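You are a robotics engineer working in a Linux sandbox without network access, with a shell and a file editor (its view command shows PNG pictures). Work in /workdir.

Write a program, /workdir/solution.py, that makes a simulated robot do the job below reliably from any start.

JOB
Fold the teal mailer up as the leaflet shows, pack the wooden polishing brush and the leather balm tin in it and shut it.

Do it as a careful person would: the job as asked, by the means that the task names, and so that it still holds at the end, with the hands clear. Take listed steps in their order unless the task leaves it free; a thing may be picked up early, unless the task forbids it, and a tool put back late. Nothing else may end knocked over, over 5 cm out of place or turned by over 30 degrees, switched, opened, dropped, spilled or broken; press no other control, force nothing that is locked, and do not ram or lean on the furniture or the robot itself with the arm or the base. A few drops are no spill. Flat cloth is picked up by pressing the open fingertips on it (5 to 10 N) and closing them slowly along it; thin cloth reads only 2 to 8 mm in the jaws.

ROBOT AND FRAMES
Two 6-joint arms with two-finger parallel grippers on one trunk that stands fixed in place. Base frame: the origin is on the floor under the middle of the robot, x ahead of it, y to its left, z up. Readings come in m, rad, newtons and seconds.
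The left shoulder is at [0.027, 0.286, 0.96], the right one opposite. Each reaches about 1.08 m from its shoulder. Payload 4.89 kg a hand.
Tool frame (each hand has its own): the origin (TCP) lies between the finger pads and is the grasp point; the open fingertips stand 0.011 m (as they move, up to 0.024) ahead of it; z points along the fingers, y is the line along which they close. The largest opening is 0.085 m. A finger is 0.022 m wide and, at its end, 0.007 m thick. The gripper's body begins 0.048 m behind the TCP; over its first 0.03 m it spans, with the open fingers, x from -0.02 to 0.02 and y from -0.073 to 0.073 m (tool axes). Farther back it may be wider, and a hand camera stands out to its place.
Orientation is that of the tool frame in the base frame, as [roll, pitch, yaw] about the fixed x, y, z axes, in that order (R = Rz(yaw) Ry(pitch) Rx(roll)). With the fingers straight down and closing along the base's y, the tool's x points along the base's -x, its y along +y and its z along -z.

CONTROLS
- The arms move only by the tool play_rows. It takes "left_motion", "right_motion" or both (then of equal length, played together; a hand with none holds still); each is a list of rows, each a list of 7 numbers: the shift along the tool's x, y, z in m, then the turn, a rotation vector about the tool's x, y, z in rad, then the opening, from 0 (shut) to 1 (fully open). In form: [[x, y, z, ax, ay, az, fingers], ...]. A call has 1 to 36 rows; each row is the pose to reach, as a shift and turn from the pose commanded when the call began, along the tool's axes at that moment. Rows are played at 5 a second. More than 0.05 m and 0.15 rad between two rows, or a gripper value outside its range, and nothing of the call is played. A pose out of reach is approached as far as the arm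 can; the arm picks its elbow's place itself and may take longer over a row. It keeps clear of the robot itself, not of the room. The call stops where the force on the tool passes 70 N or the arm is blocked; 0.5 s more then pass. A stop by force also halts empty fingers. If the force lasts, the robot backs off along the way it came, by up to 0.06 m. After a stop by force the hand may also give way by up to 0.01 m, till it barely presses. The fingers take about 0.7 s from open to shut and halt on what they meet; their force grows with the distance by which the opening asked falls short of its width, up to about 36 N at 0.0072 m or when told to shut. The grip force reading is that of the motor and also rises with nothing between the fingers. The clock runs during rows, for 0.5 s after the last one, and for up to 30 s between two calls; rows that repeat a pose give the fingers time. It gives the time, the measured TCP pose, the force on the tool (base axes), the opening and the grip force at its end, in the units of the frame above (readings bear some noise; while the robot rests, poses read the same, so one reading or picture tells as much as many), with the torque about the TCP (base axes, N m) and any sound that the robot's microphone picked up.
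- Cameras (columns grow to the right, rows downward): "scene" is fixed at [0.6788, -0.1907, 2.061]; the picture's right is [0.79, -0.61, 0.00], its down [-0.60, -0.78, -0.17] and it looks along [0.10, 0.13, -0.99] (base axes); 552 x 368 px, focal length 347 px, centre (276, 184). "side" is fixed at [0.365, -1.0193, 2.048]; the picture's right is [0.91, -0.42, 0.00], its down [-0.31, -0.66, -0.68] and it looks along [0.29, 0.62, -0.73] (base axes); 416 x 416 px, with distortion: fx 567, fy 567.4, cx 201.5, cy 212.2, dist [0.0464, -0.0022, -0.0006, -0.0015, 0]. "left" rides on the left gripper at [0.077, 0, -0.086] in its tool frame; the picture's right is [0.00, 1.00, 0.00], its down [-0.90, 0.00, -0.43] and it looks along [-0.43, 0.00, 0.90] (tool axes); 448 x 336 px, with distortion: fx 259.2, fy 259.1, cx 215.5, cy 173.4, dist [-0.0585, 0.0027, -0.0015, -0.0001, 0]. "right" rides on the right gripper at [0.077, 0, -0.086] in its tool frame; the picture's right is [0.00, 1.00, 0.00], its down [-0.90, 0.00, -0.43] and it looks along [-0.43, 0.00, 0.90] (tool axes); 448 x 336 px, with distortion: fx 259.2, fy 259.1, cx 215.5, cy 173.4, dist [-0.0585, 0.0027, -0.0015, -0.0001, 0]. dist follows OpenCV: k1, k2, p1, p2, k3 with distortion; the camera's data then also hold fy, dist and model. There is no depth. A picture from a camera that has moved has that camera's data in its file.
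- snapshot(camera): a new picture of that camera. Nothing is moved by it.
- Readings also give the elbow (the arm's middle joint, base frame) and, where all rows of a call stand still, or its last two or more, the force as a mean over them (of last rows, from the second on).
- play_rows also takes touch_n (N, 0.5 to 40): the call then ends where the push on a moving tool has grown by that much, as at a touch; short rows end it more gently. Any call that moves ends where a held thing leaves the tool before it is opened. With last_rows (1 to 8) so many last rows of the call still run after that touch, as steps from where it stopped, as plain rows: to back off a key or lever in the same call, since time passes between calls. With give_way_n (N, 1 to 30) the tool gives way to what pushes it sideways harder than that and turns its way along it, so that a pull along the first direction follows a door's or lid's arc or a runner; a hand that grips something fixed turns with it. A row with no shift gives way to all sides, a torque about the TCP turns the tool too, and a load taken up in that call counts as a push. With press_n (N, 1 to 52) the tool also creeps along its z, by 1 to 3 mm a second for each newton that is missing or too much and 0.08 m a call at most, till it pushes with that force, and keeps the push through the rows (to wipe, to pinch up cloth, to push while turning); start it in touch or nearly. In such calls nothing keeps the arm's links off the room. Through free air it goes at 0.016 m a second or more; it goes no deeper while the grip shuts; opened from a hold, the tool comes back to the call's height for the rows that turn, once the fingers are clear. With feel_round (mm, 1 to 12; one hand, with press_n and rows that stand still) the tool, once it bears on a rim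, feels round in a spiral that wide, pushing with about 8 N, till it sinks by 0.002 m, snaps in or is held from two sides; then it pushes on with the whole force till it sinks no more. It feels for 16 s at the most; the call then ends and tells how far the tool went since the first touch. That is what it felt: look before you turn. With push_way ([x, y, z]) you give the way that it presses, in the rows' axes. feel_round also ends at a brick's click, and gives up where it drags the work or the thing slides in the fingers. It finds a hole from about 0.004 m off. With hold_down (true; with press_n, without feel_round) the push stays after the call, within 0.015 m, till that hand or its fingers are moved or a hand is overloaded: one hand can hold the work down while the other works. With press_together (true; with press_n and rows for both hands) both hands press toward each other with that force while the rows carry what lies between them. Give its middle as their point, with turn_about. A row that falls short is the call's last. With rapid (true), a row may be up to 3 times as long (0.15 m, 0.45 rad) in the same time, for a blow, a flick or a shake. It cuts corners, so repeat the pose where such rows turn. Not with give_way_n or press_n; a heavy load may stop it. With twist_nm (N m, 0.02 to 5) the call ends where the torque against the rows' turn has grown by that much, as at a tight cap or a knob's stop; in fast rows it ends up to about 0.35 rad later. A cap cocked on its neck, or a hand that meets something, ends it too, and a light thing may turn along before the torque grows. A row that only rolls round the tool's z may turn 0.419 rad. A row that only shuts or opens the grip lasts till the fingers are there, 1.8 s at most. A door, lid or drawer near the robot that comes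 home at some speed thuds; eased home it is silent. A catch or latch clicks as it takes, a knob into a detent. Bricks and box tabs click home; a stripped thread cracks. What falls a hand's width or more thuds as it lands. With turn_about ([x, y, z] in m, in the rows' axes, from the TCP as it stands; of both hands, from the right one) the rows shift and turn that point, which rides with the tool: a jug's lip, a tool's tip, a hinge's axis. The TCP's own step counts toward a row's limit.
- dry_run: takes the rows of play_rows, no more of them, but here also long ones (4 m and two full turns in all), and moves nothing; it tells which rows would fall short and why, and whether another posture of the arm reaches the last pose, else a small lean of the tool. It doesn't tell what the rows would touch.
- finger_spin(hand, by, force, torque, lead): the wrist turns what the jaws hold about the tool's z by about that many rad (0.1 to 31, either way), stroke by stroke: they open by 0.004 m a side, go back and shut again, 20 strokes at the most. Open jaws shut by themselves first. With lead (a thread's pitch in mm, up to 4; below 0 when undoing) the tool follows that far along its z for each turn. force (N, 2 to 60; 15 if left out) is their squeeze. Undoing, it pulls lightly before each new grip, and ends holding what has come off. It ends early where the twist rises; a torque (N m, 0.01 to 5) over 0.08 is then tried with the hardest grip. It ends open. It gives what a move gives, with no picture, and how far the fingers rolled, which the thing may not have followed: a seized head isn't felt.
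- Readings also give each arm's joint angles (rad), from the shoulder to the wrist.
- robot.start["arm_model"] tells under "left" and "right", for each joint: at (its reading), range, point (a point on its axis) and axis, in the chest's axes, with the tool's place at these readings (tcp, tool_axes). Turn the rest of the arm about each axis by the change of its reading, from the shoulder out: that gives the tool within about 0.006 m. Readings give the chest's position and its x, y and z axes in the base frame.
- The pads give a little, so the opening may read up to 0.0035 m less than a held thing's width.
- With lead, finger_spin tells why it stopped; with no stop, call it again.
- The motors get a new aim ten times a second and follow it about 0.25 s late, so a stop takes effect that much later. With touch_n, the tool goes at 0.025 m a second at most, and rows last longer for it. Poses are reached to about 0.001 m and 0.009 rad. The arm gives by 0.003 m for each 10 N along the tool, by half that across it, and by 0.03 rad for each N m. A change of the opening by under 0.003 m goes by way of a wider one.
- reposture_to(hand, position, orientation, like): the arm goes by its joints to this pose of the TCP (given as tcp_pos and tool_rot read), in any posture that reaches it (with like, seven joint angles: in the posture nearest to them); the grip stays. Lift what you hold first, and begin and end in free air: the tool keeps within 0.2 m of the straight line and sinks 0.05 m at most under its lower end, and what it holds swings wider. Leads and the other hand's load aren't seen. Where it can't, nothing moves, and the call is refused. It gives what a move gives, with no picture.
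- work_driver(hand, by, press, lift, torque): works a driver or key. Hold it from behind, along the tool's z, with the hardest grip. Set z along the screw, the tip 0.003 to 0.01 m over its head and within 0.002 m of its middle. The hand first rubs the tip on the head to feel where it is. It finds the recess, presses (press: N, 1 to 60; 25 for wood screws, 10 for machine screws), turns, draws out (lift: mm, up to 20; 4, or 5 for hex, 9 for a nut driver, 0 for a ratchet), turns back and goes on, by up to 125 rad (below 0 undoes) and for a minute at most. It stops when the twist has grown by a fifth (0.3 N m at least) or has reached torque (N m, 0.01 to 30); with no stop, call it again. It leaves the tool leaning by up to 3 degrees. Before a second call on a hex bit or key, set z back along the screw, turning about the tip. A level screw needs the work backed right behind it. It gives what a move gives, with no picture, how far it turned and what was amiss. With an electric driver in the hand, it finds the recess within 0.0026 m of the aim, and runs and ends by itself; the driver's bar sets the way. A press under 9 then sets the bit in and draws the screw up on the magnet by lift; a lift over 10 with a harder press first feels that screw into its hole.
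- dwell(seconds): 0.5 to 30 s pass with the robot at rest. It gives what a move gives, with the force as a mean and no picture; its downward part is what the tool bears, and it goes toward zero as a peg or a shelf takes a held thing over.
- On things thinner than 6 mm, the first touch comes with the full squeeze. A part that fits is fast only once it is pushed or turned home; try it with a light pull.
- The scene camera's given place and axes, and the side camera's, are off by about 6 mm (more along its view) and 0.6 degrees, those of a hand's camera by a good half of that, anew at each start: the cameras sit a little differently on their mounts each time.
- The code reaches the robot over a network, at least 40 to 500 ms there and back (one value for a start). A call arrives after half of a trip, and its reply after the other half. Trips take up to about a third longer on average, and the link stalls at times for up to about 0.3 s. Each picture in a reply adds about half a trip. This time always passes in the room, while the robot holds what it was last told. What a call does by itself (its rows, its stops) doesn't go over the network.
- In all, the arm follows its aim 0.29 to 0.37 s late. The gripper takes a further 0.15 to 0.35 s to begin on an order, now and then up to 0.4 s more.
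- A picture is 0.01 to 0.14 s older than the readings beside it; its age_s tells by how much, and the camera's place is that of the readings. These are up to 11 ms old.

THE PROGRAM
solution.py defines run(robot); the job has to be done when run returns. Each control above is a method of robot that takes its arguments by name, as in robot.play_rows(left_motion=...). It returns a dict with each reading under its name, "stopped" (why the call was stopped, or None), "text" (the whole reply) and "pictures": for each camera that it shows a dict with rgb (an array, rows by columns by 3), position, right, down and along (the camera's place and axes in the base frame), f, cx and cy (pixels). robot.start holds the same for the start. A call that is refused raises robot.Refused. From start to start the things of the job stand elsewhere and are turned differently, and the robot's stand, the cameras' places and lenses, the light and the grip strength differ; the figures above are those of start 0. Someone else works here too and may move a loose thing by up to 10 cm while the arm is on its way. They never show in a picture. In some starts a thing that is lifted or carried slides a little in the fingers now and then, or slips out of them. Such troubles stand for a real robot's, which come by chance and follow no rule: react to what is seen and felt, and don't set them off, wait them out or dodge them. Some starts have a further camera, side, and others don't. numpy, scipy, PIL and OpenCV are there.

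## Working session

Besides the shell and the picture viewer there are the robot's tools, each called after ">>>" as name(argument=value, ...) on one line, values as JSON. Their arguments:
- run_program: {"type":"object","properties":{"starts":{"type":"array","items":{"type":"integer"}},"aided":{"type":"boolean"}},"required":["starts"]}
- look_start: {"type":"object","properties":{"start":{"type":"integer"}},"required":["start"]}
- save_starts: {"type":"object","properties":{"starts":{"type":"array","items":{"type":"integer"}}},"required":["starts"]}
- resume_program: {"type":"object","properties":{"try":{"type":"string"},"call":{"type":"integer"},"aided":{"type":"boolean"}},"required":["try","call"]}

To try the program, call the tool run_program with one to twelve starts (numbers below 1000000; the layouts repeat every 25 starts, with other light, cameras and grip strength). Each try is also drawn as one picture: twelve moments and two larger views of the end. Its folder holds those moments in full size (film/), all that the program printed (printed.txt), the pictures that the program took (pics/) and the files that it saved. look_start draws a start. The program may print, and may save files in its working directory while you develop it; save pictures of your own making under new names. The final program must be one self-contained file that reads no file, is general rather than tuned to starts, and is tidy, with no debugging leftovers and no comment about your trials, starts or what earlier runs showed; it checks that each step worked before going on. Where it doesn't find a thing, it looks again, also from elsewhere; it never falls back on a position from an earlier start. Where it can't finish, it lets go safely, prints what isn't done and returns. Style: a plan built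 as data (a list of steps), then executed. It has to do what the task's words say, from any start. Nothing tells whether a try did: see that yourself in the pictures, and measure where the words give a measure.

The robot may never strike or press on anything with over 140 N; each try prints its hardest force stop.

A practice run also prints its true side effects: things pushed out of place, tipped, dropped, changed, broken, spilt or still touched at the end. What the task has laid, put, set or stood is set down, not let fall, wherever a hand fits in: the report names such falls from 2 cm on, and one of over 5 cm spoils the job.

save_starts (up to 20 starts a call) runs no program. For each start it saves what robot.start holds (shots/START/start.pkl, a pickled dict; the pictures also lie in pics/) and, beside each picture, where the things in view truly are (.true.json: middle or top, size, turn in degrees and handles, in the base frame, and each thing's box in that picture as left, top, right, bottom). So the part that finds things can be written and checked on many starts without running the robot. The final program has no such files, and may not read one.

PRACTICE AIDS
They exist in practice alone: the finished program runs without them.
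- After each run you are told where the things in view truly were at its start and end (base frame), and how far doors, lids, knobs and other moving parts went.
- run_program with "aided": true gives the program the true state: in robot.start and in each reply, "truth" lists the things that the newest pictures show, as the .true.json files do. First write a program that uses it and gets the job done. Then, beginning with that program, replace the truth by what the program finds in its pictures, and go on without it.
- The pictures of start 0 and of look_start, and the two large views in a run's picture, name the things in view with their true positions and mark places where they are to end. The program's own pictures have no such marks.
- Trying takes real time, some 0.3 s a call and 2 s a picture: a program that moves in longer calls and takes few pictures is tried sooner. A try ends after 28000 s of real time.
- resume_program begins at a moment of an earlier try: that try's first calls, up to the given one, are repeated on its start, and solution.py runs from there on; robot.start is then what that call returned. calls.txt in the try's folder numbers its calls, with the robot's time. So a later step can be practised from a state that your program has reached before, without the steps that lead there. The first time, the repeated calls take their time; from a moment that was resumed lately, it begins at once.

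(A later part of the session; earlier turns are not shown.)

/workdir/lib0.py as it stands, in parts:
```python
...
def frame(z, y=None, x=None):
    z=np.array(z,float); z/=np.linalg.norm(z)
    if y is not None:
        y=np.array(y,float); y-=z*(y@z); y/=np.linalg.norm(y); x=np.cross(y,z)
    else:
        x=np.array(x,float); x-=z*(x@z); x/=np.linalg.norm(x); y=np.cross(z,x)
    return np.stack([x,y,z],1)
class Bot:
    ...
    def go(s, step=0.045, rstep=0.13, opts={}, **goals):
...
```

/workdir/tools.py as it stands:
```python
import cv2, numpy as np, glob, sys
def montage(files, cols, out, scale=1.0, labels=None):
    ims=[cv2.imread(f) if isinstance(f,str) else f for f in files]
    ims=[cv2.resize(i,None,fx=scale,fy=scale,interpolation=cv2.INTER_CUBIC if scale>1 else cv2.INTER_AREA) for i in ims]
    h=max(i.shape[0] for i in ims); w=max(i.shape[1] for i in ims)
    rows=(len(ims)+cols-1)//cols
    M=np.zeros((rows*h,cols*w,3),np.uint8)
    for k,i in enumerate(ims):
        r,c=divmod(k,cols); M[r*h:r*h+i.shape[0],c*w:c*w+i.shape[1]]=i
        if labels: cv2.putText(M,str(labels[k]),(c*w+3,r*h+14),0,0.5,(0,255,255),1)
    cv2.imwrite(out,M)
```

>>> run_program(starts=[0], aided=true)

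```text
start 0: the program ran to its end; ended at 9 s after 7 calls; force stops 0; side effects: none; picture: runs/003_start0/film.png
truly, at the start (base frame, m): teal mailer middle [0.723, -0.018, 0.821], turned -75.0 degrees; wooden polishing brush middle [0.771, -0.364, 0.834], turned -119.0 degrees; teal mailer inside top [0.726, -0.017, 0.823], turned -75.0 degrees; leather balm tin middle [0.752, 0.274, 0.832], turned -93.0 degrees; teal mailer left front ear middle [0.599, 0.083, 0.821], turned to -0.0 degrees (shut 90.0, open 0.0); teal mailer left inner wall middle [0.671, 0.179, 0.821], turned to 0.0 degrees (shut 90.0, open 0.0); teal mailer left wall top middle [0.68, 0.146, 0.821], turned to 0.0 degrees (shut 90.0, open 0.0); teal mailer left outer wall middle [0.688, 0.113, 0.821], turned to 0.0 degrees (shut 90.0, open 0.0); teal mailer front wall middle [0.63, -0.042, 0.821], turned to 0.0 degrees (shut 90.0, open 0.0); teal mailer left back ear middle [0.781, 0.13, 0.821], turned to 0.0 degrees (shut 90.0, open 0.0); teal mailer back wall middle [0.815, 0.006, 0.821], turned to -0.0 degrees (shut 90.0, open 0.0); yellow polishing cloth middle [0.741, -0.625, 0.842]; teal mailer left lid wing middle [0.878, 0.142, 0.821], turned to 0.0 degrees (shut 90.0, open 0.0)
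truly, at the end (base frame, m): teal mailer middle [0.723, -0.018, 0.821], turned -75.0 degrees; wooden polishing brush middle [0.771, -0.364, 0.834], turned -119.0 degrees; teal mailer inside top [0.726, -0.017, 0.823], turned -75.0 degrees; leather balm tin middle [0.752, 0.274, 0.832], turned -93.0 degrees; teal mailer back wall middle [0.815, 0.006, 0.821], turned to -0.0 degrees (shut 90.0, open 0.0); teal mailer lid middle [0.906, 0.03, 0.821], turned to 0.0 degrees (shut 90.0, open 0.0); teal mailer right back ear middle [0.846, -0.119, 0.821], turned to 0.0 degrees (shut 90.0, open 0.0); teal mailer right lid wing middle [0.936, -0.082, 0.821], turned to 0.0 degrees (shut 90.0, open 0.0); teal mailer left back ear middle [0.781, 0.13, 0.821], turned to 0.0 degrees (shut 90.0, open 0.0); teal mailer left lid wing middle [0.878, 0.142, 0.821], turned to 0.0 degrees (shut 90.0, open 0.0); teal mailer tuck flap middle [0.993, 0.053, 0.821], turned to -0.0 degrees (shut 90.0, open 0.0); teal mailer right outer wall middle [0.757, -0.149, 0.821], turned to 0.0 degrees (shut 90.0, open 0.0); teal mailer left outer wall middle [0.688, 0.113, 0.821], turned to 0.0 degrees (shut 90.0, open 0.0); teal mailer right wall top middle [0.766, -0.182, 0.821], turned to 0.0 degrees (shut 90.0, open 0.0); teal mailer front wall middle [0.63, -0.042, 0.821], turned to 0.0 degrees (shut 90.0, open 0.0); teal mailer left wall top middle [0.68, 0.146, 0.821], turned to 0.0 degrees (shut 90.0, open 0.0)
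truly, parts that move: teal mailer left front ear turns from 90 (shut) to 0 (open) degrees: -0 at the start, -0 to -0 on the way, -0 at the end; teal mailer left inner wall turns from 90 (shut) to 0 (open) degrees: 0 at the start, 0 to 0 on the way, 0 at the end; teal mailer left wall top turns from 90 (shut) to 0 (open) degrees: 0 at the start, 0 to 0 on the way, 0 at the end; teal mailer left outer wall turns from 90 (shut) to 0 (open) degrees: 0 at the start, 0 to 0 on the way, 0 at the end; teal mailer front wall turns from 90 (shut) to 0 (open) degrees: 0 at the start, 0 to 0 on the way, 0 at the end; teal mailer left back ear turns from 90 (shut) to 0 (open) degrees: 0 at the start, 0 to 0 on the way, 0 at the end; teal mailer back wall turns from 90 (shut) to 0 (open) degrees: -0 at the start, -0 to -0 on the way, -0 at the end; teal mailer left lid wing turns from 90 (shut) to 0 (open) degrees: 0 at the start, 0 to 0 on the way, 0 at the end
 0.821], 'now': 0.0, 'shut_open': [90.0, 0.0]}, {'name': 'teal mailer right back ear', 'centre': [0.846, -0.119, 0.821], 'handles': [[0.848, -0.142, 0.821]], 'moves': 'turns', 'axis': [-0.97, -0.25, 0.0], 'pivot': [0.841, -0.09, 0.821], 'now': 0.0, 'shut_open': [90.0, 0.0]}, {'name': 'teal mailer right wall top', 'centre': [0.766, -0.182, 0.821], 'moves': 'turns', 'axis': [-0.97, -0.25, 0.0], 'pivot': [0.765, -0.179, 0.821], 'now': 0.0, 'shut_open': [90.0, 0.0]}, {'name': 'teal mailer lid', 'centre': [0.906, 0.03, 0.821], 'moves': 'turns', 'axis': [0.25, -0.97, 0.0], 'pivot': [0.845, 0.014, 0.821], 'now': 0.0, 'shut_open': [90.0, 0.0]}]
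taken
t: 4.8
left_tcp_pos: [0.8372, 0.0025, 1.1301]
left_tool_rot: [-3.138, 0.246, 3.141]
left_contact_force: [-0.4, 0.2, -0.1]
left_wrist_torque: [0.0, 0.02, 0.02]
left_width: 0.0852
left_grasp_force: 0.1
left_joint angles: [0.363, 1.073, 0.0, 0.023, 1.326, 1.655, 0.354]
left_elbow: [0.407, 0.2822, 1.1615]
left hand out of reach, approached as far as the arm can: row 4 (row 4: joint 3 at its end (1 is at the shoulder); short by 0.031 m and 0.052 rad)
right_tcp_pos: [0.3758, -0.6287, 1.0691]
right_tool_rot: [-3.142, 0.0, -3.141]
right_contact_force: [1.4, 0.1, 0.2]
right_wrist_torque: [-0.02, 0.0, -0.01]
right_width: 0.085
right_grasp_force: 0.0
right_joint angles: [-0.946, -0.323, 0.0, 2.026, 1.703, 1.571, -0.946]
right_elbow: [-0.0148, -0.3064, 1.3603]
left joints allow a turn about the tool's z of: [3.316, -2.618]
chest position: [0.0002, 0.0, 0.96]
chest axes: [[1.0, 0.0, -0.0001], [0.0, 1.0, 0.0], [0.0001, 0.0, 1.0]]
t: 7.0
left_tcp_pos: [0.84, 0.0032, 1.1291]
left_tool_rot: [-3.137, 0.251, 3.141]
left_contact_force: [-0.1, 0.2, 0.2]
left_wrist_torque: [0.01, 0.0, 0.01]
left_width: 0.0852
left_grasp_force: 0.2
left_joint angles: [0.361, 1.077, 0.0, 0.019, 1.335, 1.655, 0.351]
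left_elbow: [0.4077, 0.2802, 1.1622]
left hand out of reach, approached as far as the arm can: row 1 (row 1: joint 3 at its end (1 is at the shoulder); short by 0.029 m and 0.0 rad)
right_tcp_pos: [0.3757, -0.6286, 1.0692]
right_tool_rot: [-3.142, 0.0, -3.141]
right_contact_force: [0.2, 0.4, 0.7]
right_wrist_torque: [0.02, 0.05, -0.01]
right_width: 0.085
right_grasp_force: 0.1
right_joint angles: [-0.946, -0.323, 0.0, 2.026, 1.703, 1.571, -0.946]
right_elbow: [-0.0148, -0.3064, 1.3603]
left joints allow a turn about the tool's z of: [3.316, -2.618]
chest position: [0.0001, 0.0, 0.96]
chest axes: [[1.0, 0.0, 0.0], [0.0, 1.0, 0.0], [0.0, 0.0, 1.0]]
```

```bash
cd /workdir; ls runs/003_start0 runs/003_start0/*/; cat runs/003_start0/calls.txt; head -c 9000 runs/003_start0/printed.txt | tail -c 6500; python3 -c "
from tools import *
import glob
f=sorted(glob.glob('runs/003_start0/pics/*.png')); print(f)
montage(f,3,'v/m.png',1.3)
"
```

```text
runs/003_start0:
calls.txt
film
film.png
pics
printed.txt
solution.py

runs/003_start0/film/:
00_0s.png
01_0s.png
02_0s.png
03_6s.png
04_6s.png
05_6s.png
06_6s.png
07_6s.png
08_6s.png
09_9s.png
10_9s.png
11_9s.png

runs/003_start0/pics/:
000_left.json
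000_left.png
000_right.json
000_right.png
000_scene.json
000_scene.png
000_side.json
000_side.png
002_left.json
002_left.png
004_left.json
004_left.png
007_left.json
007_left.png
008_side.json
008_side.png
1 2.1 s play_rows
2 2.6 s snapshot
3 4.8 s play_rows
4 5.3 s snapshot
5 7.0 s play_rows
6 7.5 s snapshot
7 8.4 s snapshot
90.0, 0.0]}, {'name': 'yellow polishing cloth', 'centre': [0.741, -0.625, 0.842], 'corners': [[0.726, -0.528, 0.821], [0.66, -0.684, 0.823], [0.773, -0.693, 0.849], [0.791, -0.587, 0.833]], 'top_z': 0.889}, {'name': 'teal mailer left lid wing', 'centre': [0.878, 0.142, 0.821], 'handles': [[0.885, 0.167, 0.821]], 'moves': 'turns', 'axis': [0.97, 0.25, 0.0], 'pivot': [0.881, 0.118, 0.821], 'now': 0.0, 'shut_open': [90.0, 0.0]}]
t: 2.1
left_tcp_pos: [0.7021, 0.0032, 1.1501]
left_tool_rot: [3.14, 0.0, 3.141]
left_contact_force: [0.0, -0.2, 0.0]
left_wrist_torque: [0.03, -0.02, -0.01]
left_width: 0.0852
left_grasp_force: 0.0
left_joint angles: [0.4, 0.71, 0.0, 0.574, 1.285, 1.573, 0.4]
left_elbow: [0.3175, 0.3039, 1.2818]
right_tcp_pos: [0.3756, -0.6288, 1.0691]
right_tool_rot: [-3.142, 0.0, -3.141]
right_contact_force: [-0.2, -0.7, 0.1]
right_wrist_torque: [0.01, 0.01, 0.01]
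right_width: 0.085
right_grasp_force: 0.0
right_joint angles: [-0.946, -0.323, 0.0, 2.026, 1.703, 1.571, -0.946]
right_elbow: [-0.0148, -0.3064, 1.3603]
left joints allow a turn about the tool's z of: [3.316, -2.618]
chest position: [0.0001, -0.0001, 0.96]
chest axes: [[1.0, -0.0001, 0.0], [0.0001, 1.0, 0.0001], [0.0, -0.0001, 1.0]]
dict_keys(['stopped', 'text', 't', 'left_tcp_pos', 'left_tool_rot', 'left_contact_force', 'left_wrist_torque', 'left_width', 'left_grasp_force', 'left_joint angles', 'left_elbow', 'right_tcp_pos', 'right_tool_rot', 'right_contact_force', 'right_wrist_torque', 'right_width', 'right_grasp_force', 'right_joint angles', 'right_elbow', "left joints allow a turn about the tool's z of", 'chest position', 'chest axes', 'truth', 'pictures'])
[{'name': 'teal mailer', 'centre': [0.723, -0.018, 0.821], 'size': [0.206, 0.128, 0.003], 'yaw': -75.0, 'tilt': 0, 'foot_top_z': [0.82, 0.823]}, {'name': 'wooden polishing brush', 'centre': [0.771, -0.364, 0.834], 'size': [0.032, 0.11, 0.029], 'yaw': -119.0, 'tilt': 0, 'foot_top_z': [0.82, 0.849]}, {'name': 'teal mailer inside', 'top': [0.726, -0.017, 0.823], 'size': [0.162, 0.101], 'yaw': -75.0}, {'name': 'leather balm tin', 'centre': [0.752, 0.274, 0.832], 'size': [0.054, 0.054, 0.024], 'yaw': -93.0, 'tilt': 0, 'foot_top_z': [0.82, 0.843]}, {'name': 'teal mailer front wall', 'centre': [0.63, -0.042, 0.821], 'moves': 'turns', 'axis': [-0.25, 0.97, 0.0], 'pivot': [0.661, -0.034, 0.821], 'now': 0.0, 'shut_open': [90.0, 0.0]}, {'name': 'teal mailer left outer wall', 'centre': [0.688, 0.113, 0.821], 'moves': 'turns', 'axis': [0.97, 0.25, 0.0], 'pivot': [0.696, 0.082, 0.821], 'now': 0.0, 'shut_open': [90.0, 0.0]}, {'name': 'teal mailer back wall', 'centre': [0.815, 0.006, 0.821], 'moves': 'turns', 'axis': [0.25, -0.97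, 0.0], 'pivot': [0.784, -0.002, 0.821], 'now': -0.0, 'shut_open': [90.0, 0.0]}, {'name': 'teal mailer left front ear', 'centre': [0.599, 0.083, 0.821], 'handles': [[0.597, 0.106, 0.821]], 'moves': 'turns', 'axis': [0.97, 0.25, 0.0], 'pivot': [0.604, 0.054, 0.821], 'now': -0.0, 'shut_open': [90.0, 0.0]}, {'name': 'teal mailer left wall top', 'centre': [0.68, 0.146, 0.821], 'moves': 'turns', 'axis': [0.97, 0.25, 0.0], 'pivot': [0.681, 0.143, 0.821], 'now': 0.0, 'shut_open': [90.0, 0.0]}, {'name': 'teal mailer left back ear', 'centre': [0.781, 0.13, 0.821], 'handles': [[0.771, 0.152, 0.821]], 'moves': 'turns', 'axis': [0.97, 0.25, 0.0], 'pivot': [0.79, 0.103, 0.821], 'now': 0.0, 'shut_open': [90.0, 0.0]}, {'name': 'teal mailer right outer wall', 'centre': [0.757, -0.149, 0.821], 'moves': 'turns', 'axis': [-0.97, -0.25, 0.0], 'pivot': [0.749, -0.118, 0.821], 'now': 0.0, 'shut_open': [90.0, 0.0]}, {'name': 'teal mailer right front ear', 'centre': [0.664, -0.166, 0.821], 'handles': [[0.674, -0.188, 0.821]], 'moves': 'turns', 'axis': [-0.97, -0.25, 0.0], 'pivot': [0.655, -0.139, 0.821], 'now': -0.0, 'shut_open': [90.0, 0.0]}, {'name': 'teal mailer left inner wall', 'centre': [0.671, 0.179, 0.821], 'handles': [[0.665, 0.202, 0.821]], 'moves': 'turns', 'axis': [0.97, 0.25, 0.0], 'pivot': [0.679, 0.149, 0.821], 'now': 0.0, 'shut_open': [90.0, 0.0]}, {'name': 'teal mailer right back ear', 'centre': [0.846, -0.119, 0.821], 'handles': [[0.848, -0.142, 0.821]], 'moves': 'turns', 'axis': [-0.97, -0.25, 0.0], 'pivot': [0.841, -0.09, 0.821], 'now': 0.0, 'shut_open': [90.0, 0.0]}, {'name': 'teal mailer right wall top', 'centre': [0.766, -0.182, 0.821], 'moves': 'turns', 'axis': [-0.97, -0.25, 0.0], 'pivot': [0.765, -0.179, 0.821], 'now': 0.0, 'shut_open': [90.0, 0.0]}, {'name': 'teal mailer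 lid', 'centre': [0.906, 0.03, 0.821], 'moves': 'turns', 'axis': [0.25, -0.97, 0.0], 'pivot': [0.845, 0.014, 0.821], 'now': 0.0, 'shut_open': [90.0, 0.0]}]
taken
t: 4.8
left_tcp_pos: [0.8372, 0.0025, 1.1301]
left_tool_rot: [-3.138, 0.246, 3.141]
left_contact_force: [-0.4, 0.2, -0.1]
left_wrist_torque: [0.0, 0.02, 0.02]
left_width: 0.0852
left_grasp_force: 0.1
left_joint angles: [0.363, 1.073, 0.0, 0.023, 1.326, 1.655, 0.354]
left_elbow: [0.407, 0.2822, 1.1615]
left hand out of reach, approached as far as the arm can: row 4 (row 4: joint 3 at its end (1 is at the shoulder); short by 0.031 m and 0.052 rad)
right_tcp_pos: [0.3758, -0.6287, 1.0691]
right_tool_rot: [-3.142, 0.0, -3.141]
right_contact_force: [1.4, 0.1, 0.2]
right_wrist_torque: [-0.02, 0.0, -0.01]
right_width: 0.085
right_grasp_force: 0.0
right_joint angles: [-0.946, -0.323, 0.0, 2.026, 1.703, 1.571, -0.946]
right_elbow: [-0.0148, -0.3064, 1.3603]
left joints allow a turn about the tool's z of: [3.316, -2.618]
chest position: [0.0002, 0.0, 0.96]
chest axes: [[1.0, 0.0, -0.0001], [0.0, 1.0, 0.0], [0.0001, 0.0, 1.0]]
t: 7.0
left_tcp_pos: [0.84, 0.0032, 1.1291]
left_tool_rot: [-3.137, 0.251, 3.141]
left_contact_force: [-0.1, 0.2, 0.2]
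left_wrist_torque: [0.01, 0.0, 0.01]
left_width: 0.0852
left_grasp_force: 0.2
left_joint angles: [0.361, 1.077, 0.0, 0.019, 1.335, 1.655, 0.351]
left_elbow: [0.4077, 0.2802, 1.1622]
left hand out of reach, approached as far as the arm can: row 1 (row 1: joint 3 at its end (1 is at the shoulder); short by 0.029 m and 0.0 rad)
right_tcp_pos: [0.3757, -0.6286, 1.0692]
right_tool_rot: [-3.142, 0.0, -3.141]
right_contact_force: [0.2, 0.4, 0.7]
right_wrist_torque: [0.02, 0.05, -0.01]
right_width: 0.085
right_grasp_force: 0.1
right_joint angles: [-0.946, -0.323, 0.0, 2.026, 1.703, 1.571, -0.946]
right_elbow: [-0.0148, -0.3064, 1.3603]
left joints allow a turn about the tool's z of: [3.316, -2.618]
chest position: [0.0001, 0.0, 0.96]
chest axes: [[1.0, 0.0, 0.0], [0.0, 1.0, 0.0], [0.0, 0.0, 1.0]]
['runs/003_start0/pics/000_left.png', 'runs/003_start0/pics/000_right.png', 'runs/003_start0/pics/000_scene.png', 'runs/003_start0/pics/000_side.png', 'runs/003_start0/pics/002_left.png', 'runs/003_start0/pics/004_left.png', 'runs/003_start0/pics/007_left.png', 'runs/003_start0/pics/008_side.png']
```

View /workdir/v/m.png

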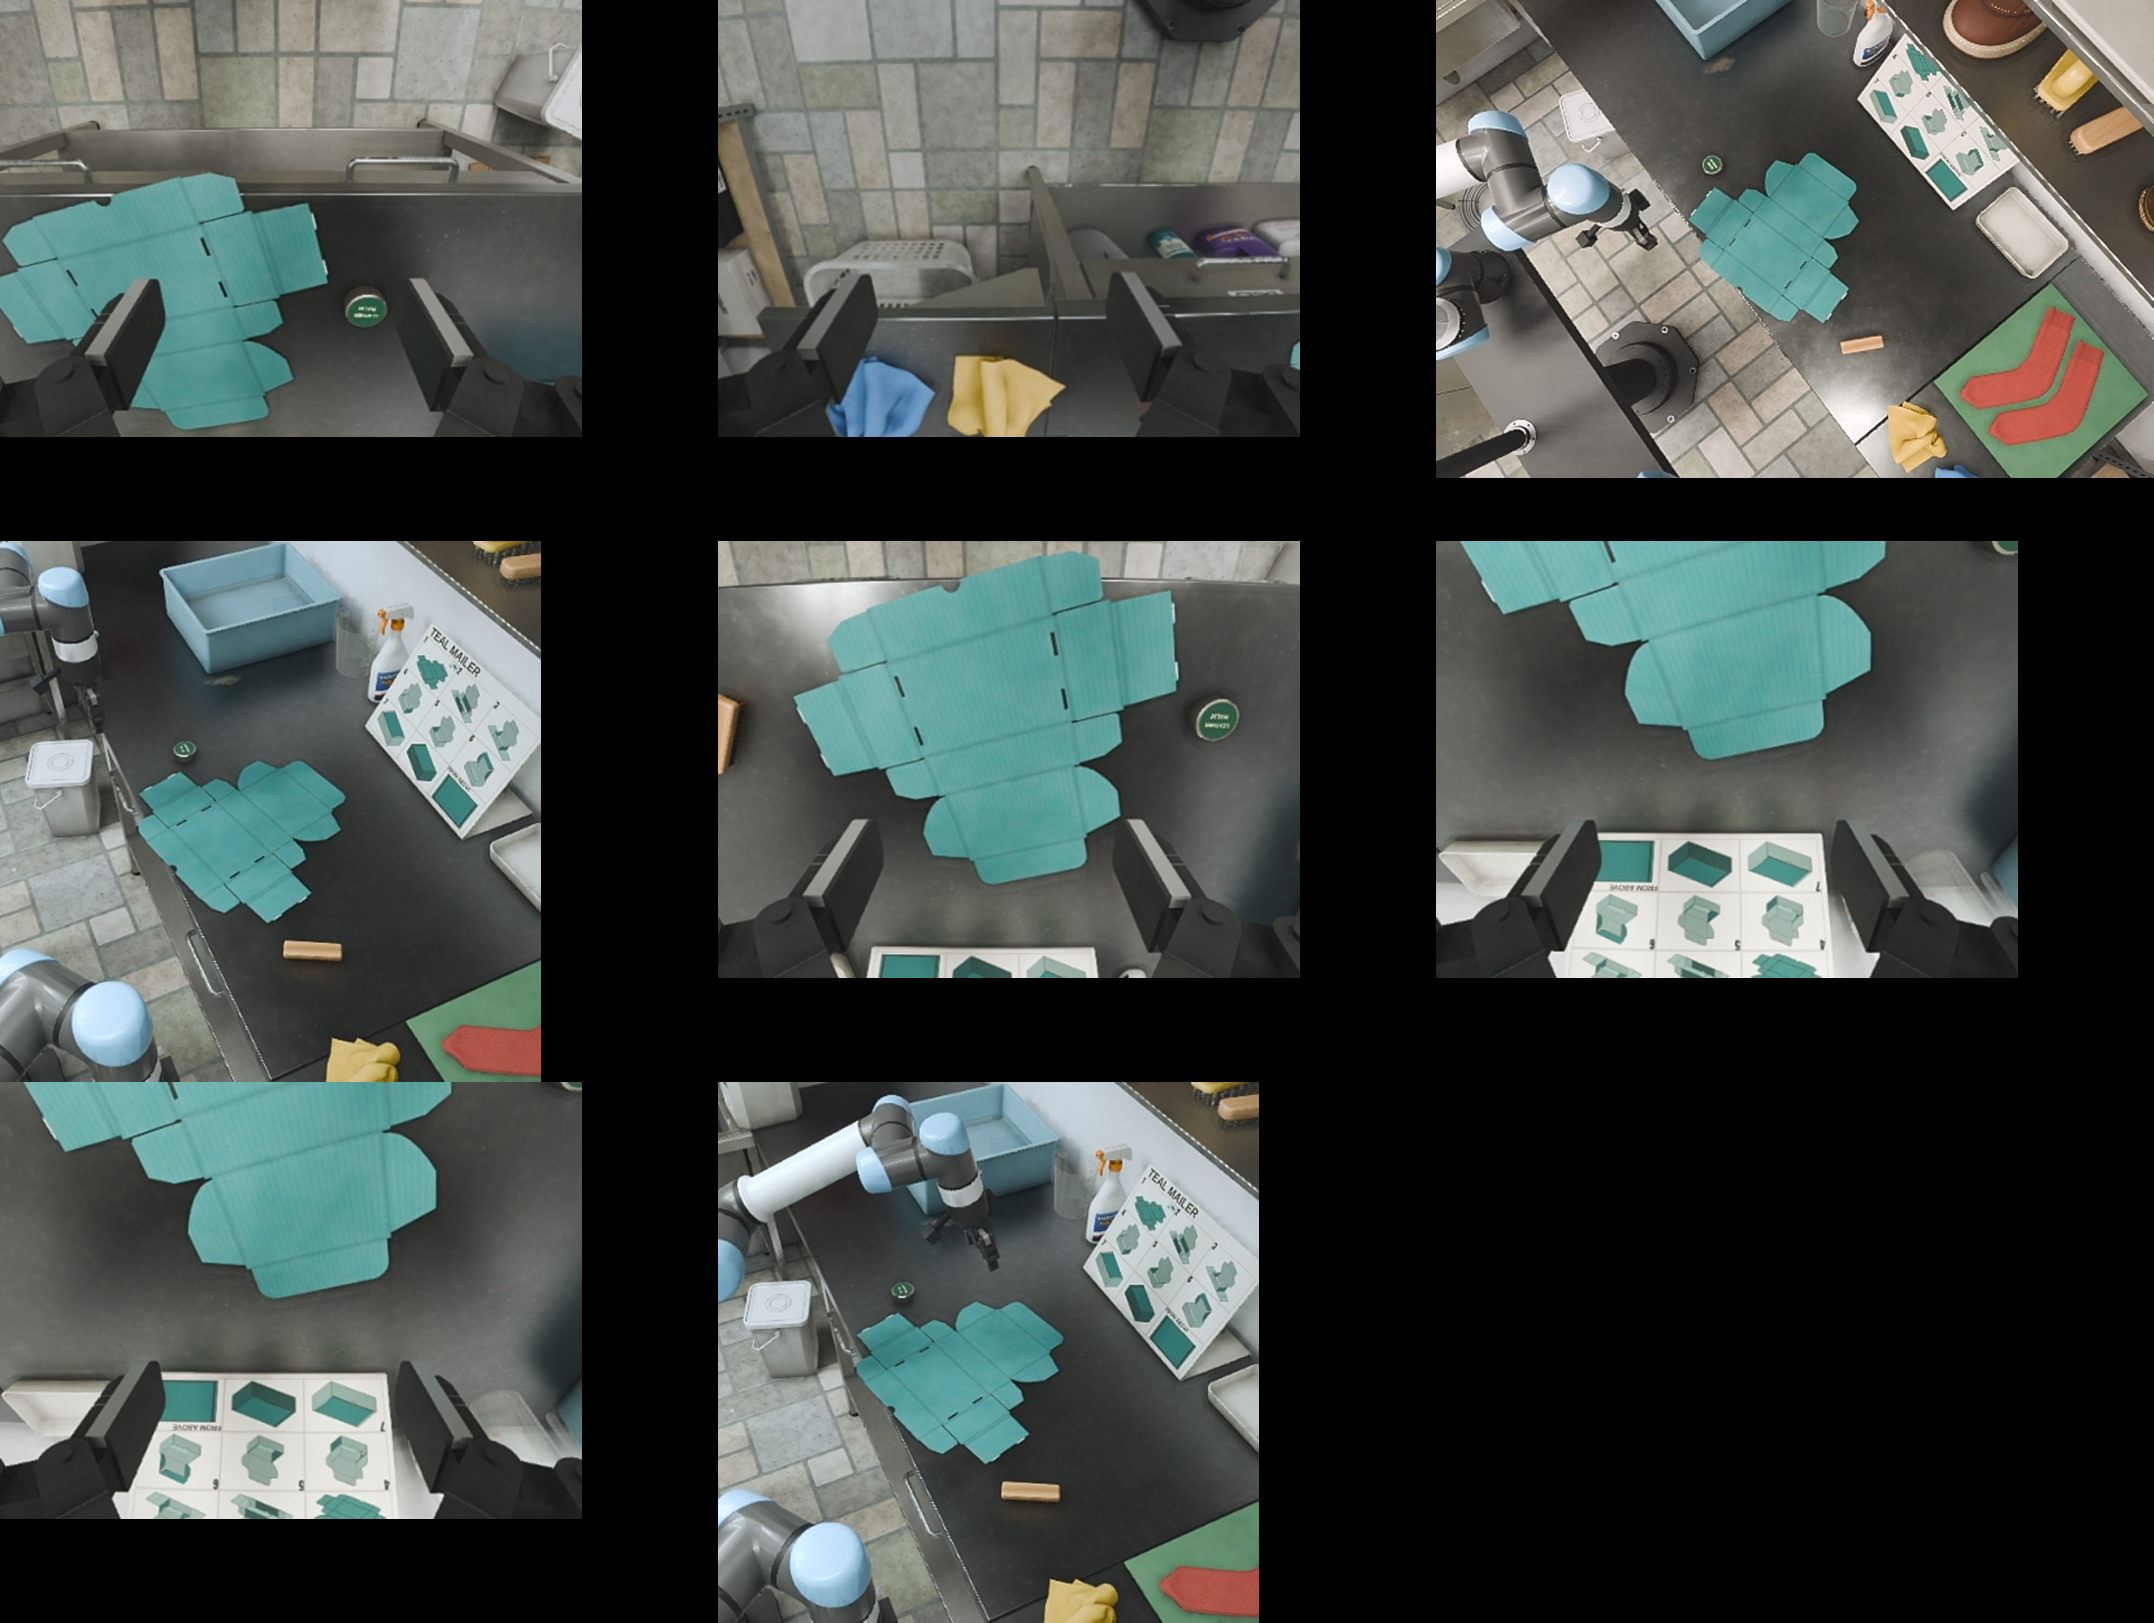

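```bash
cd /workdir; cat > kin.py <<'E'
import numpy as np, pickle
from scipy.spatial.transform import Rotation as Rot
class Arm:
    def __init__(s, m, chest=(0,0,0.96)):
        s.at=np.array(m['at']); s.rng=np.array(m['range']); s.pt=np.array(m['point'])+chest; s.ax=np.array(m['axis'])
        s.tcp=np.array(m['tcp'])+chest; s.R=np.array(m['tool_axes']).T
        s.idx=[0,1,3,4,5,6]
    def fk(s,q):
        R=np.eye(3); t=np.zeros(3); P=[];A=[]
        for i in s.idx:
            a=s.ax[i]/np.linalg.norm(s.ax[i]); P.append(R@s.pt[i]+t); A.append(R@a)
            Ri=Rot.from_rotvec(a*(q[i]-s.at[i])).as_matrix()
            t=t+R@(s.pt[i]-Ri@s.pt[i]); R=R@Ri
        return R@s.tcp+t, R@s.R, np.array(P), np.array(A)
    def ik(s,p,R,q0,it=60):
        q=np.array(q0,float)
        for _ in range(it):
            p1,R1,P,A=s.fk(q)
            e=np.r_[p-p1,0.3*Rot.from_matrix(R@R1.T).as_rotvec()]
            if np.linalg.norm(e)<1e-5: break
            J=np.r_[np.cross(A,p1-P).T,0.3*A.T]
            d=J.T@np.linalg.solve(J@J.T+1e-5*np.eye(6),e)
            d*=min(1,0.3/np.abs(d).max())
            q[s.idx]+=d; q=np.clip(q,s.rng[:,0],s.rng[:,1])
        return q,np.linalg.norm(e)
def load():
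    d=pickle.load(open('/workdir/shots/0/start.pkl','rb'))
    return {h:Arm(d['arm_model'][h]) for h in ('left','right')}
E
python3 - <<'E'
from kin import *
from lib0 import frame
A=load(); a=A['left']
print(a.fk([0.4, 0.71, 0.0, 0.574, 1.285, 1.573, 0.4])[0])
for pitch in (0.6,0.9,1.1,1.3):
  for x in (0.95,1.0,1.05,1.1):
    R=frame([np.sin(pitch),0,-np.cos(pitch)],y=[0,1,0])
    q,e=a.ik(np.array([x,0.05,1.05]),R,a.at); print(pitch,x,q.round(2),round(e,4))
print('tool down reach at z=.85')
for y in (-0.2,-0.1,0,0.1,0.2,0.3):
  for x in np.arange(0.6,1.0,0.01):
    q,e=a.ik(np.array([x,y,0.85]),frame([0,0,-1],y=[0,1,0]),a.at)
    if e>1e-4: print(y,x); break
E
cat > exp1.py <<'E'
def run(robot):
    b=Bot(robot)
    def P(a): return frame([np.sin(a),0,-np.cos(a)],y=[0,1,0])
    r=b.go(left=([0.80,0.1,1.10],P(0.6),1))
    for p,a in (([0.98,0.1,1.05],1.0),([1.02,0.08,1.0],1.2),([1.03,0.05,1.07],1.35)):
        r=b.go(left=(p,P(a),1)); print(r['left_tcp_pos'],r['left_joint angles'])
        r=robot.snapshot(camera='left')
    r=robot.snapshot(camera='side')
E
cat lib0.py exp1.py > solution.py
```

```text
[0.70176834 0.00362137 1.15123077]
0.6 0.95 [0.3  0.98 0.   0.6  2.15 1.74 0.25] 0.0
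0.6 1.0 [0.28 1.24 0.   0.33 1.9  1.73 0.23] 0.2308
0.6 1.05 [0.26 1.48 0.   0.03 1.59 1.72 0.22] 0.1426
0.6 1.1 [0.25 1.66 0.   0.03 1.26 1.71 0.21] 0.4842
0.9 0.95 [0.32 0.91 0.   0.9  2.69 1.82 0.2 ] 0.0
0.9 1.0 [0.3  1.07 0.   0.61 2.55 1.8  0.19] 0.0
0.9 1.05 [0.28 1.34 0.   0.33 2.28 1.79 0.18] 0.24
0.9 1.1 [0.27 1.47 0.   0.33 2.11 1.78 0.17] 0.4484
1.1 0.95 [0.33 0.94 0.   0.99 3.01 1.86 0.15] 0.0
1.1 1.0 [0.31 1.07 0.   0.73 2.88 1.84 0.14] 0.0
1.1 1.05 [0.29 1.29 0.   0.29 2.67 1.83 0.13] 0.0
1.1 1.1 [0.27 1.48 0.   0.03 2.45 1.81 0.13] 0.0435
1.3 0.95 [0.33 1.01 0.   1.01 3.3  1.89 0.09] 0.0
1.3 1.0 [0.31 1.14 0.   0.75 3.17 1.87 0.09] 0.0
1.3 1.05 [0.29 1.34 0.   0.33 2.96 1.85 0.08] 0.0
1.3 1.1 [0.28 1.74 0.   0.03 2.52 1.84 0.08] 0.2228
tool down reach at z=.85
-0.2 0.7400000000000001
-0.1 0.8200000000000002
0 0.8800000000000002
0.1 0.9200000000000003
0.2 0.9500000000000003
0.3 0.9700000000000003
```

>>> run_program(starts=[0])

```text
start 0: the program ran to its end; ended at 11 s after 8 calls; force stops 0; side effects: none; picture: runs/004_start0/film.png
truly, at the start (base frame, m): teal mailer middle [0.723, -0.018, 0.821], turned -75.0 degrees; wooden polishing brush middle [0.771, -0.364, 0.834], turned -119.0 degrees; teal mailer inside top [0.726, -0.017, 0.823], turned -75.0 degrees; leather balm tin middle [0.752, 0.274, 0.832], turned -93.0 degrees; teal mailer left front ear middle [0.599, 0.083, 0.821], turned to -0.0 degrees (shut 90.0, open 0.0); teal mailer left inner wall middle [0.671, 0.179, 0.821], turned to 0.0 degrees (shut 90.0, open 0.0); teal mailer left wall top middle [0.68, 0.146, 0.821], turned to 0.0 degrees (shut 90.0, open 0.0); teal mailer left outer wall middle [0.688, 0.113, 0.821], turned to 0.0 degrees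 (shut 90.0, open 0.0); teal mailer front wall middle [0.63, -0.042, 0.821], turned to 0.0 degrees (shut 90.0, open 0.0); teal mailer left back ear middle [0.781, 0.13, 0.821], turned to 0.0 degrees (shut 90.0, open 0.0); teal mailer back wall middle [0.815, 0.006, 0.821], turned to -0.0 degrees (shut 90.0, open 0.0); yellow polishing cloth middle [0.741, -0.625, 0.842]; teal mailer left lid wing middle [0.878, 0.142, 0.821], turned to 0.0 degrees (shut 90.0, open 0.0)
truly, at the end (base frame, m): teal mailer middle [0.723, -0.018, 0.821], turned -75.0 degrees; wooden polishing brush middle [0.771, -0.364, 0.834], turned -119.0 degrees; teal mailer inside top [0.726, -0.017, 0.823], turned -75.0 degrees; leather balm tin middle [0.752, 0.274, 0.832], turned -93.0 degrees; teal mailer tuck flap middle [0.993, 0.053, 0.821], turned to -0.0 degrees (shut 90.0, open 0.0); teal mailer lid middle [0.906, 0.03, 0.821], turned to 0.0 degrees (shut 90.0, open 0.0); teal mailer right lid wing middle [0.936, -0.082, 0.821], turned to 0.0 degrees (shut 90.0, open 0.0); teal mailer left lid wing middle [0.878, 0.142, 0.821], turned to 0.0 degrees (shut 90.0, open 0.0); leaflet middle [1.3, -0.03, 0.953], turned -90.0 degrees; teal mailer back wall middle [0.815, 0.006, 0.821], turned to -0.0 degrees (shut 90.0, open 0.0); shoe cleaner bottle trigger middle [1.283, 0.27, 1.045], turned to -0.0 degrees (shut 0.0, open 20.0); teal mailer right back ear middle [0.846, -0.119, 0.821], turned to 0.0 degrees (shut 90.0, open 0.0); teal mailer left back ear middle [0.781, 0.13, 0.821], turned to 0.0 degrees (shut 90.0, open 0.0); shoe cleaner bottle middle [1.32, 0.27, 0.955], turned 0.0 degrees; teal mailer right outer wall middle [0.757, -0.149, 0.821], turned to 0.0 degrees (shut 90.0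, open 0.0); teal mailer left outer wall middle [0.688, 0.113, 0.821], turned to 0.0 degrees (shut 90.0, open 0.0)
truly, parts that move: teal mailer left front ear turns from 90 (shut) to 0 (open) degrees: -0 at the start, -0 to -0 on the way, -0 at the end; teal mailer left inner wall turns from 90 (shut) to 0 (open) degrees: 0 at the start, 0 to 0 on the way, 0 at the end; teal mailer left wall top turns from 90 (shut) to 0 (open) degrees: 0 at the start, 0 to 0 on the way, 0 at the end; teal mailer left outer wall turns from 90 (shut) to 0 (open) degrees: 0 at the start, 0 to 0 on the way, 0 at the end; teal mailer front wall turns from 90 (shut) to 0 (open) degrees: 0 at the start, 0 to 0 on the way, 0 at the end; teal mailer left back ear turns from 90 (shut) to 0 (open) degrees: 0 at the start, 0 to 0 on the way, 0 at the end; teal mailer back wall turns from 90 (shut) to 0 (open) degrees: -0 at the start, -0 to -0 on the way, -0 at the end; teal mailer left lid wing turns from 90 (shut) to 0 (open) degrees: 0 at the start, 0 to 0 on the way, 0 at the end
[0.9812, 0.1021, 1.0475] [0.246, 0.941, 0.0, 0.925, 2.845, 1.782, 0.14]
[1.0217, 0.0828, 0.9975] [0.264, 1.176, 0.0, 0.737, 3.101, 1.82, 0.098]
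[1.0285, 0.0533, 1.0672] [0.3, 1.232, 0.0, 0.538, 3.107, 1.868, 0.072]
```

```bash
cd /workdir; python3 -c "
from tools import *
import glob
f=sorted(glob.glob('runs/004_start0/pics/*left.png'))[1:]; print(f)
montage([cv2.imread(x)[::-1,::-1][60:] for x in f[1:]],1,'v/m.png',3)
"
```

```text
['runs/004_start0/pics/003_left.png', 'runs/004_start0/pics/006_left.png', 'runs/004_start0/pics/008_left.png']
```

View /workdir/v/m.png

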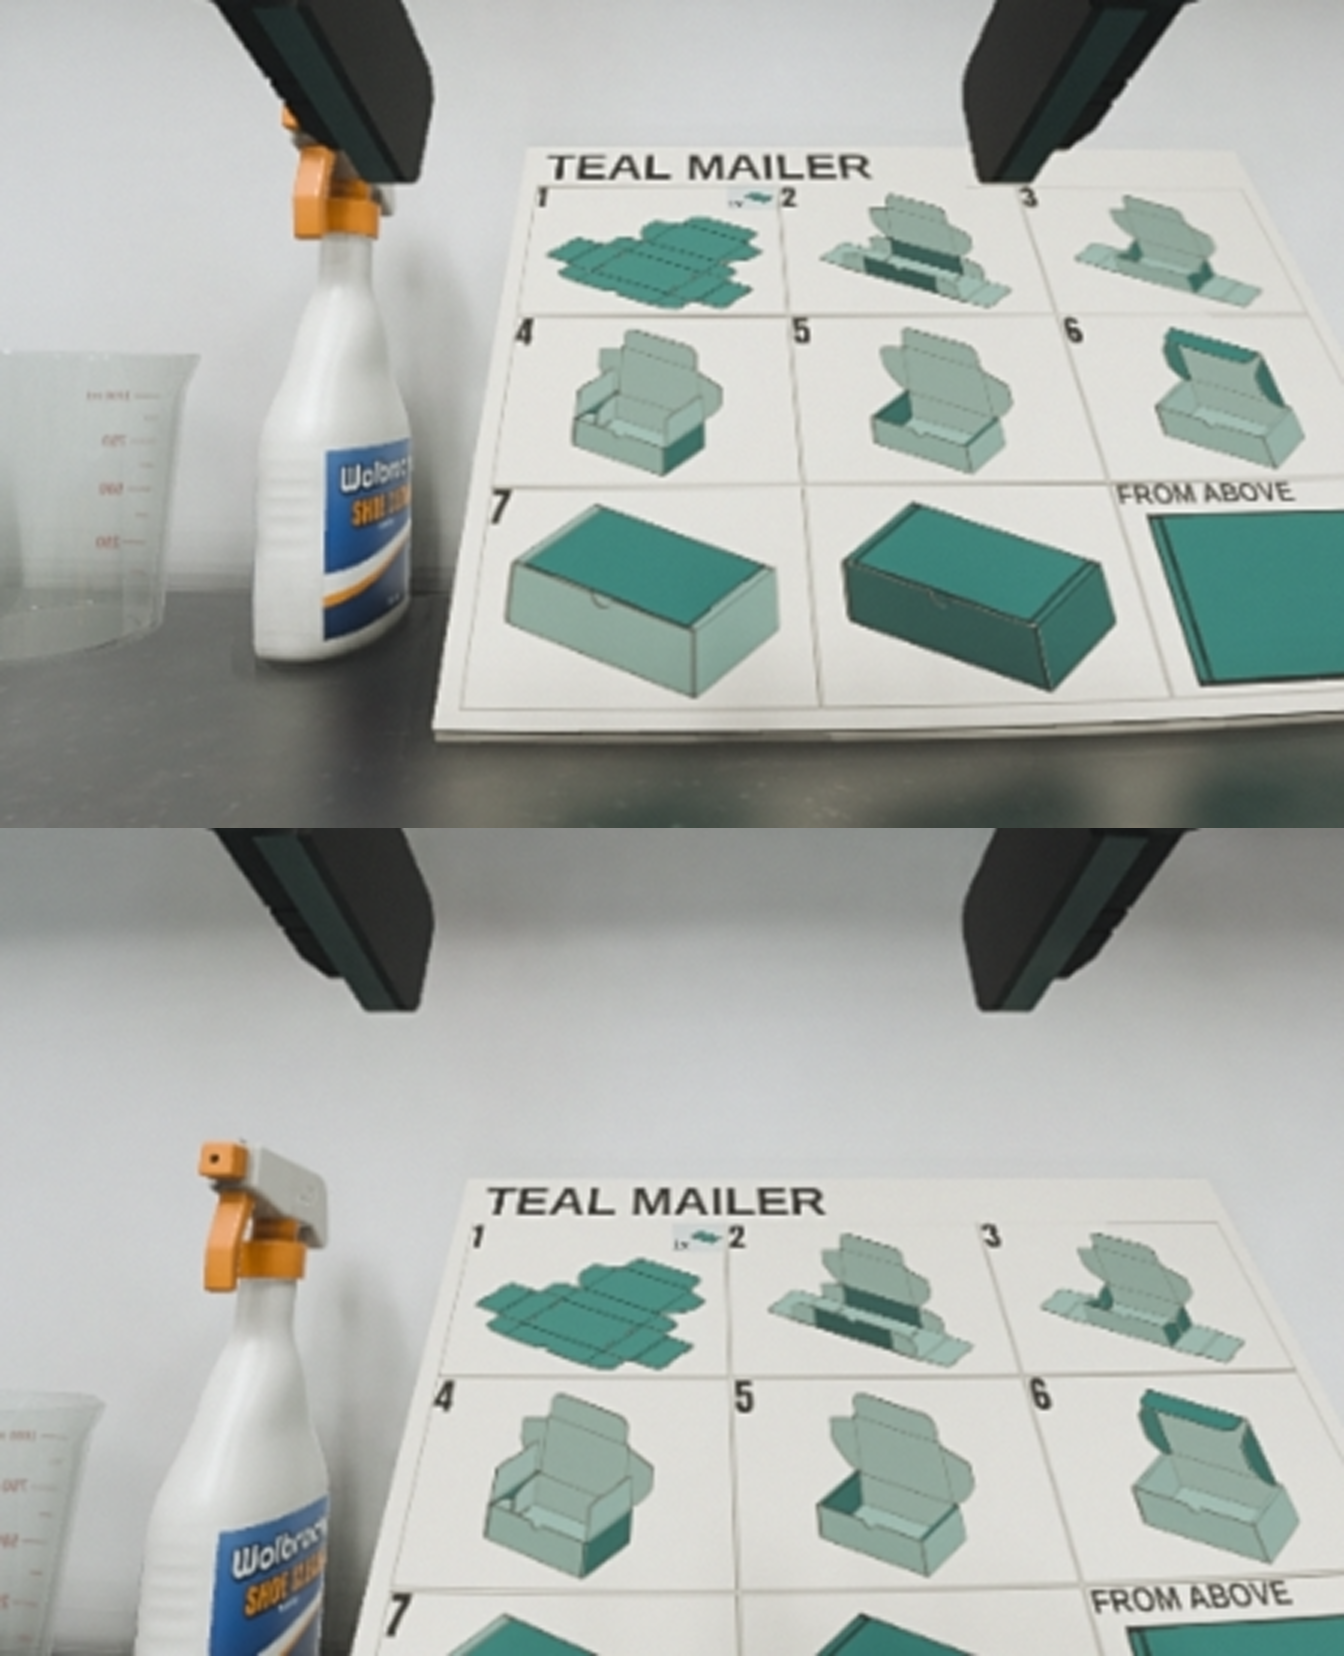

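```bash
cd /workdir; cat >> tools.py <<'E'
import json
def loadpic(f):
    c=json.load(open(f.replace('.png','.json'))); c['bgr']=cv2.imread(f); c['rgb']=c['bgr'][...,::-1]; return c
def project(c,P):
    P=np.asarray(P,float)-np.array(c['position'])
    z=P@np.array(c['along']); x=P@np.array(c['right'])/z; y=P@np.array(c['down'])/z
    if 'dist' in c:
        k1,k2,p1,p2,k3=c['dist']; r2=x*x+y*y; s=1+k1*r2+k2*r2**2+k3*r2**3
        x,y=x*s+2*p1*x*y+p2*(r2+2*x*x), y*s+p1*(r2+2*y*y)+2*p2*x*y
    return np.stack([c['cx']+c['f']*x,c['cy']+c.get('fy',c['f'])*y],-1)
E
python3 - <<'E'
import re,ast,numpy as np,cv2
from tools import *
L=[l for l in open('runs/003_start0/printed.txt') if l.startswith("[{'name'")]
T={}
for l in L:
    for t in ast.literal_eval(l): T[t['name']]=t
a=np.array(T['teal mailer left inner wall']['pivot']); b=np.array(T['teal mailer right wall top']['pivot'])
d=a-b; ang=np.arctan2(-d[0],d[1]); print(np.degrees(ang))
o=np.array([0.7226,-0.018,0.82]); R=np.array([[np.cos(ang),-np.sin(ang),0],[np.sin(ang),np.cos(ang),0],[0,0,1]])
for n,t in T.items():
    if 'pivot' in t: print(n,[((np.array(p)-o)@R*1000).round(1)[:2].tolist() for p in [t['pivot'],t['centre']]+t.get('handles',[])])
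c=loadpic('runs/003_start0/pics/002_left.png')
s=3; U,V=np.meshgrid(np.arange(-140*s,320*s)/s,np.arange(250*s,-250*s,-1)/s,indexing='ij')
P=np.stack([U/1000,V/1000,0*U+0.003],-1)@R.T+o
q=project(c,P).astype(np.float32)
im=cv2.remap(c['bgr'],q[...,0]-0.5,q[...,1]-0.5,cv2.INTER_CUBIC)[::-1].copy()
for u in range(-140,320,20):
    y=(320-u)*s; cv2.line(im,(0,y),(12,y),(0,255,255),1); cv2.putText(im,str(u),(14,y+4),0,0.45,(0,255,255),1)
    for v in range(-240,250,20): cv2.circle(im,((250-v)*s,y),1,(0,0,255),-1)
for v in range(-240,250,20): cv2.putText(im,str(v),((250-v)*s-12,14),0,0.45,(0,255,255),1)
cv2.imwrite('v/m.png',im)
E
```

```text
14.691960527234873
teal mailer left front ear [[-96.5, 99.7], [-93.9, 129.0], [-90.0, 151.8]]
teal mailer left inner wall [[0.2, 172.6], [0.1, 203.6], [0.1, 227.4]]
teal mailer left wall top [[0.6, 166.3], [0.4, 169.4]]
teal mailer left outer wall [[-0.4, 103.5], [-0.2, 135.5]]
teal mailer front wall [[-63.6, 0.1], [-95.7, 0.3]]
teal mailer left back ear [[95.9, 99.9], [94.0, 128.3], [89.9, 152.2]]
teal mailer back wall [[63.5, -0.1], [95.5, -0.2]]
teal mailer left lid wing [[187.7, 91.4], [190.9, 115.4], [204.0, 137.8]]
teal mailer right outer wall [[0.2, -103.4], [0.1, -135.4]]
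teal mailer right front ear [[-96.1, -99.9], [-94.2, -128.3], [-90.1, -152.1]]
teal mailer right back ear [[96.3, -99.7], [93.7, -129.0], [89.9, -151.7]]
teal mailer right wall top [[0.2, -166.5], [0.4, -169.6]]
teal mailer lid [[126.5, -0.1], [189.6, -0.1]]
```

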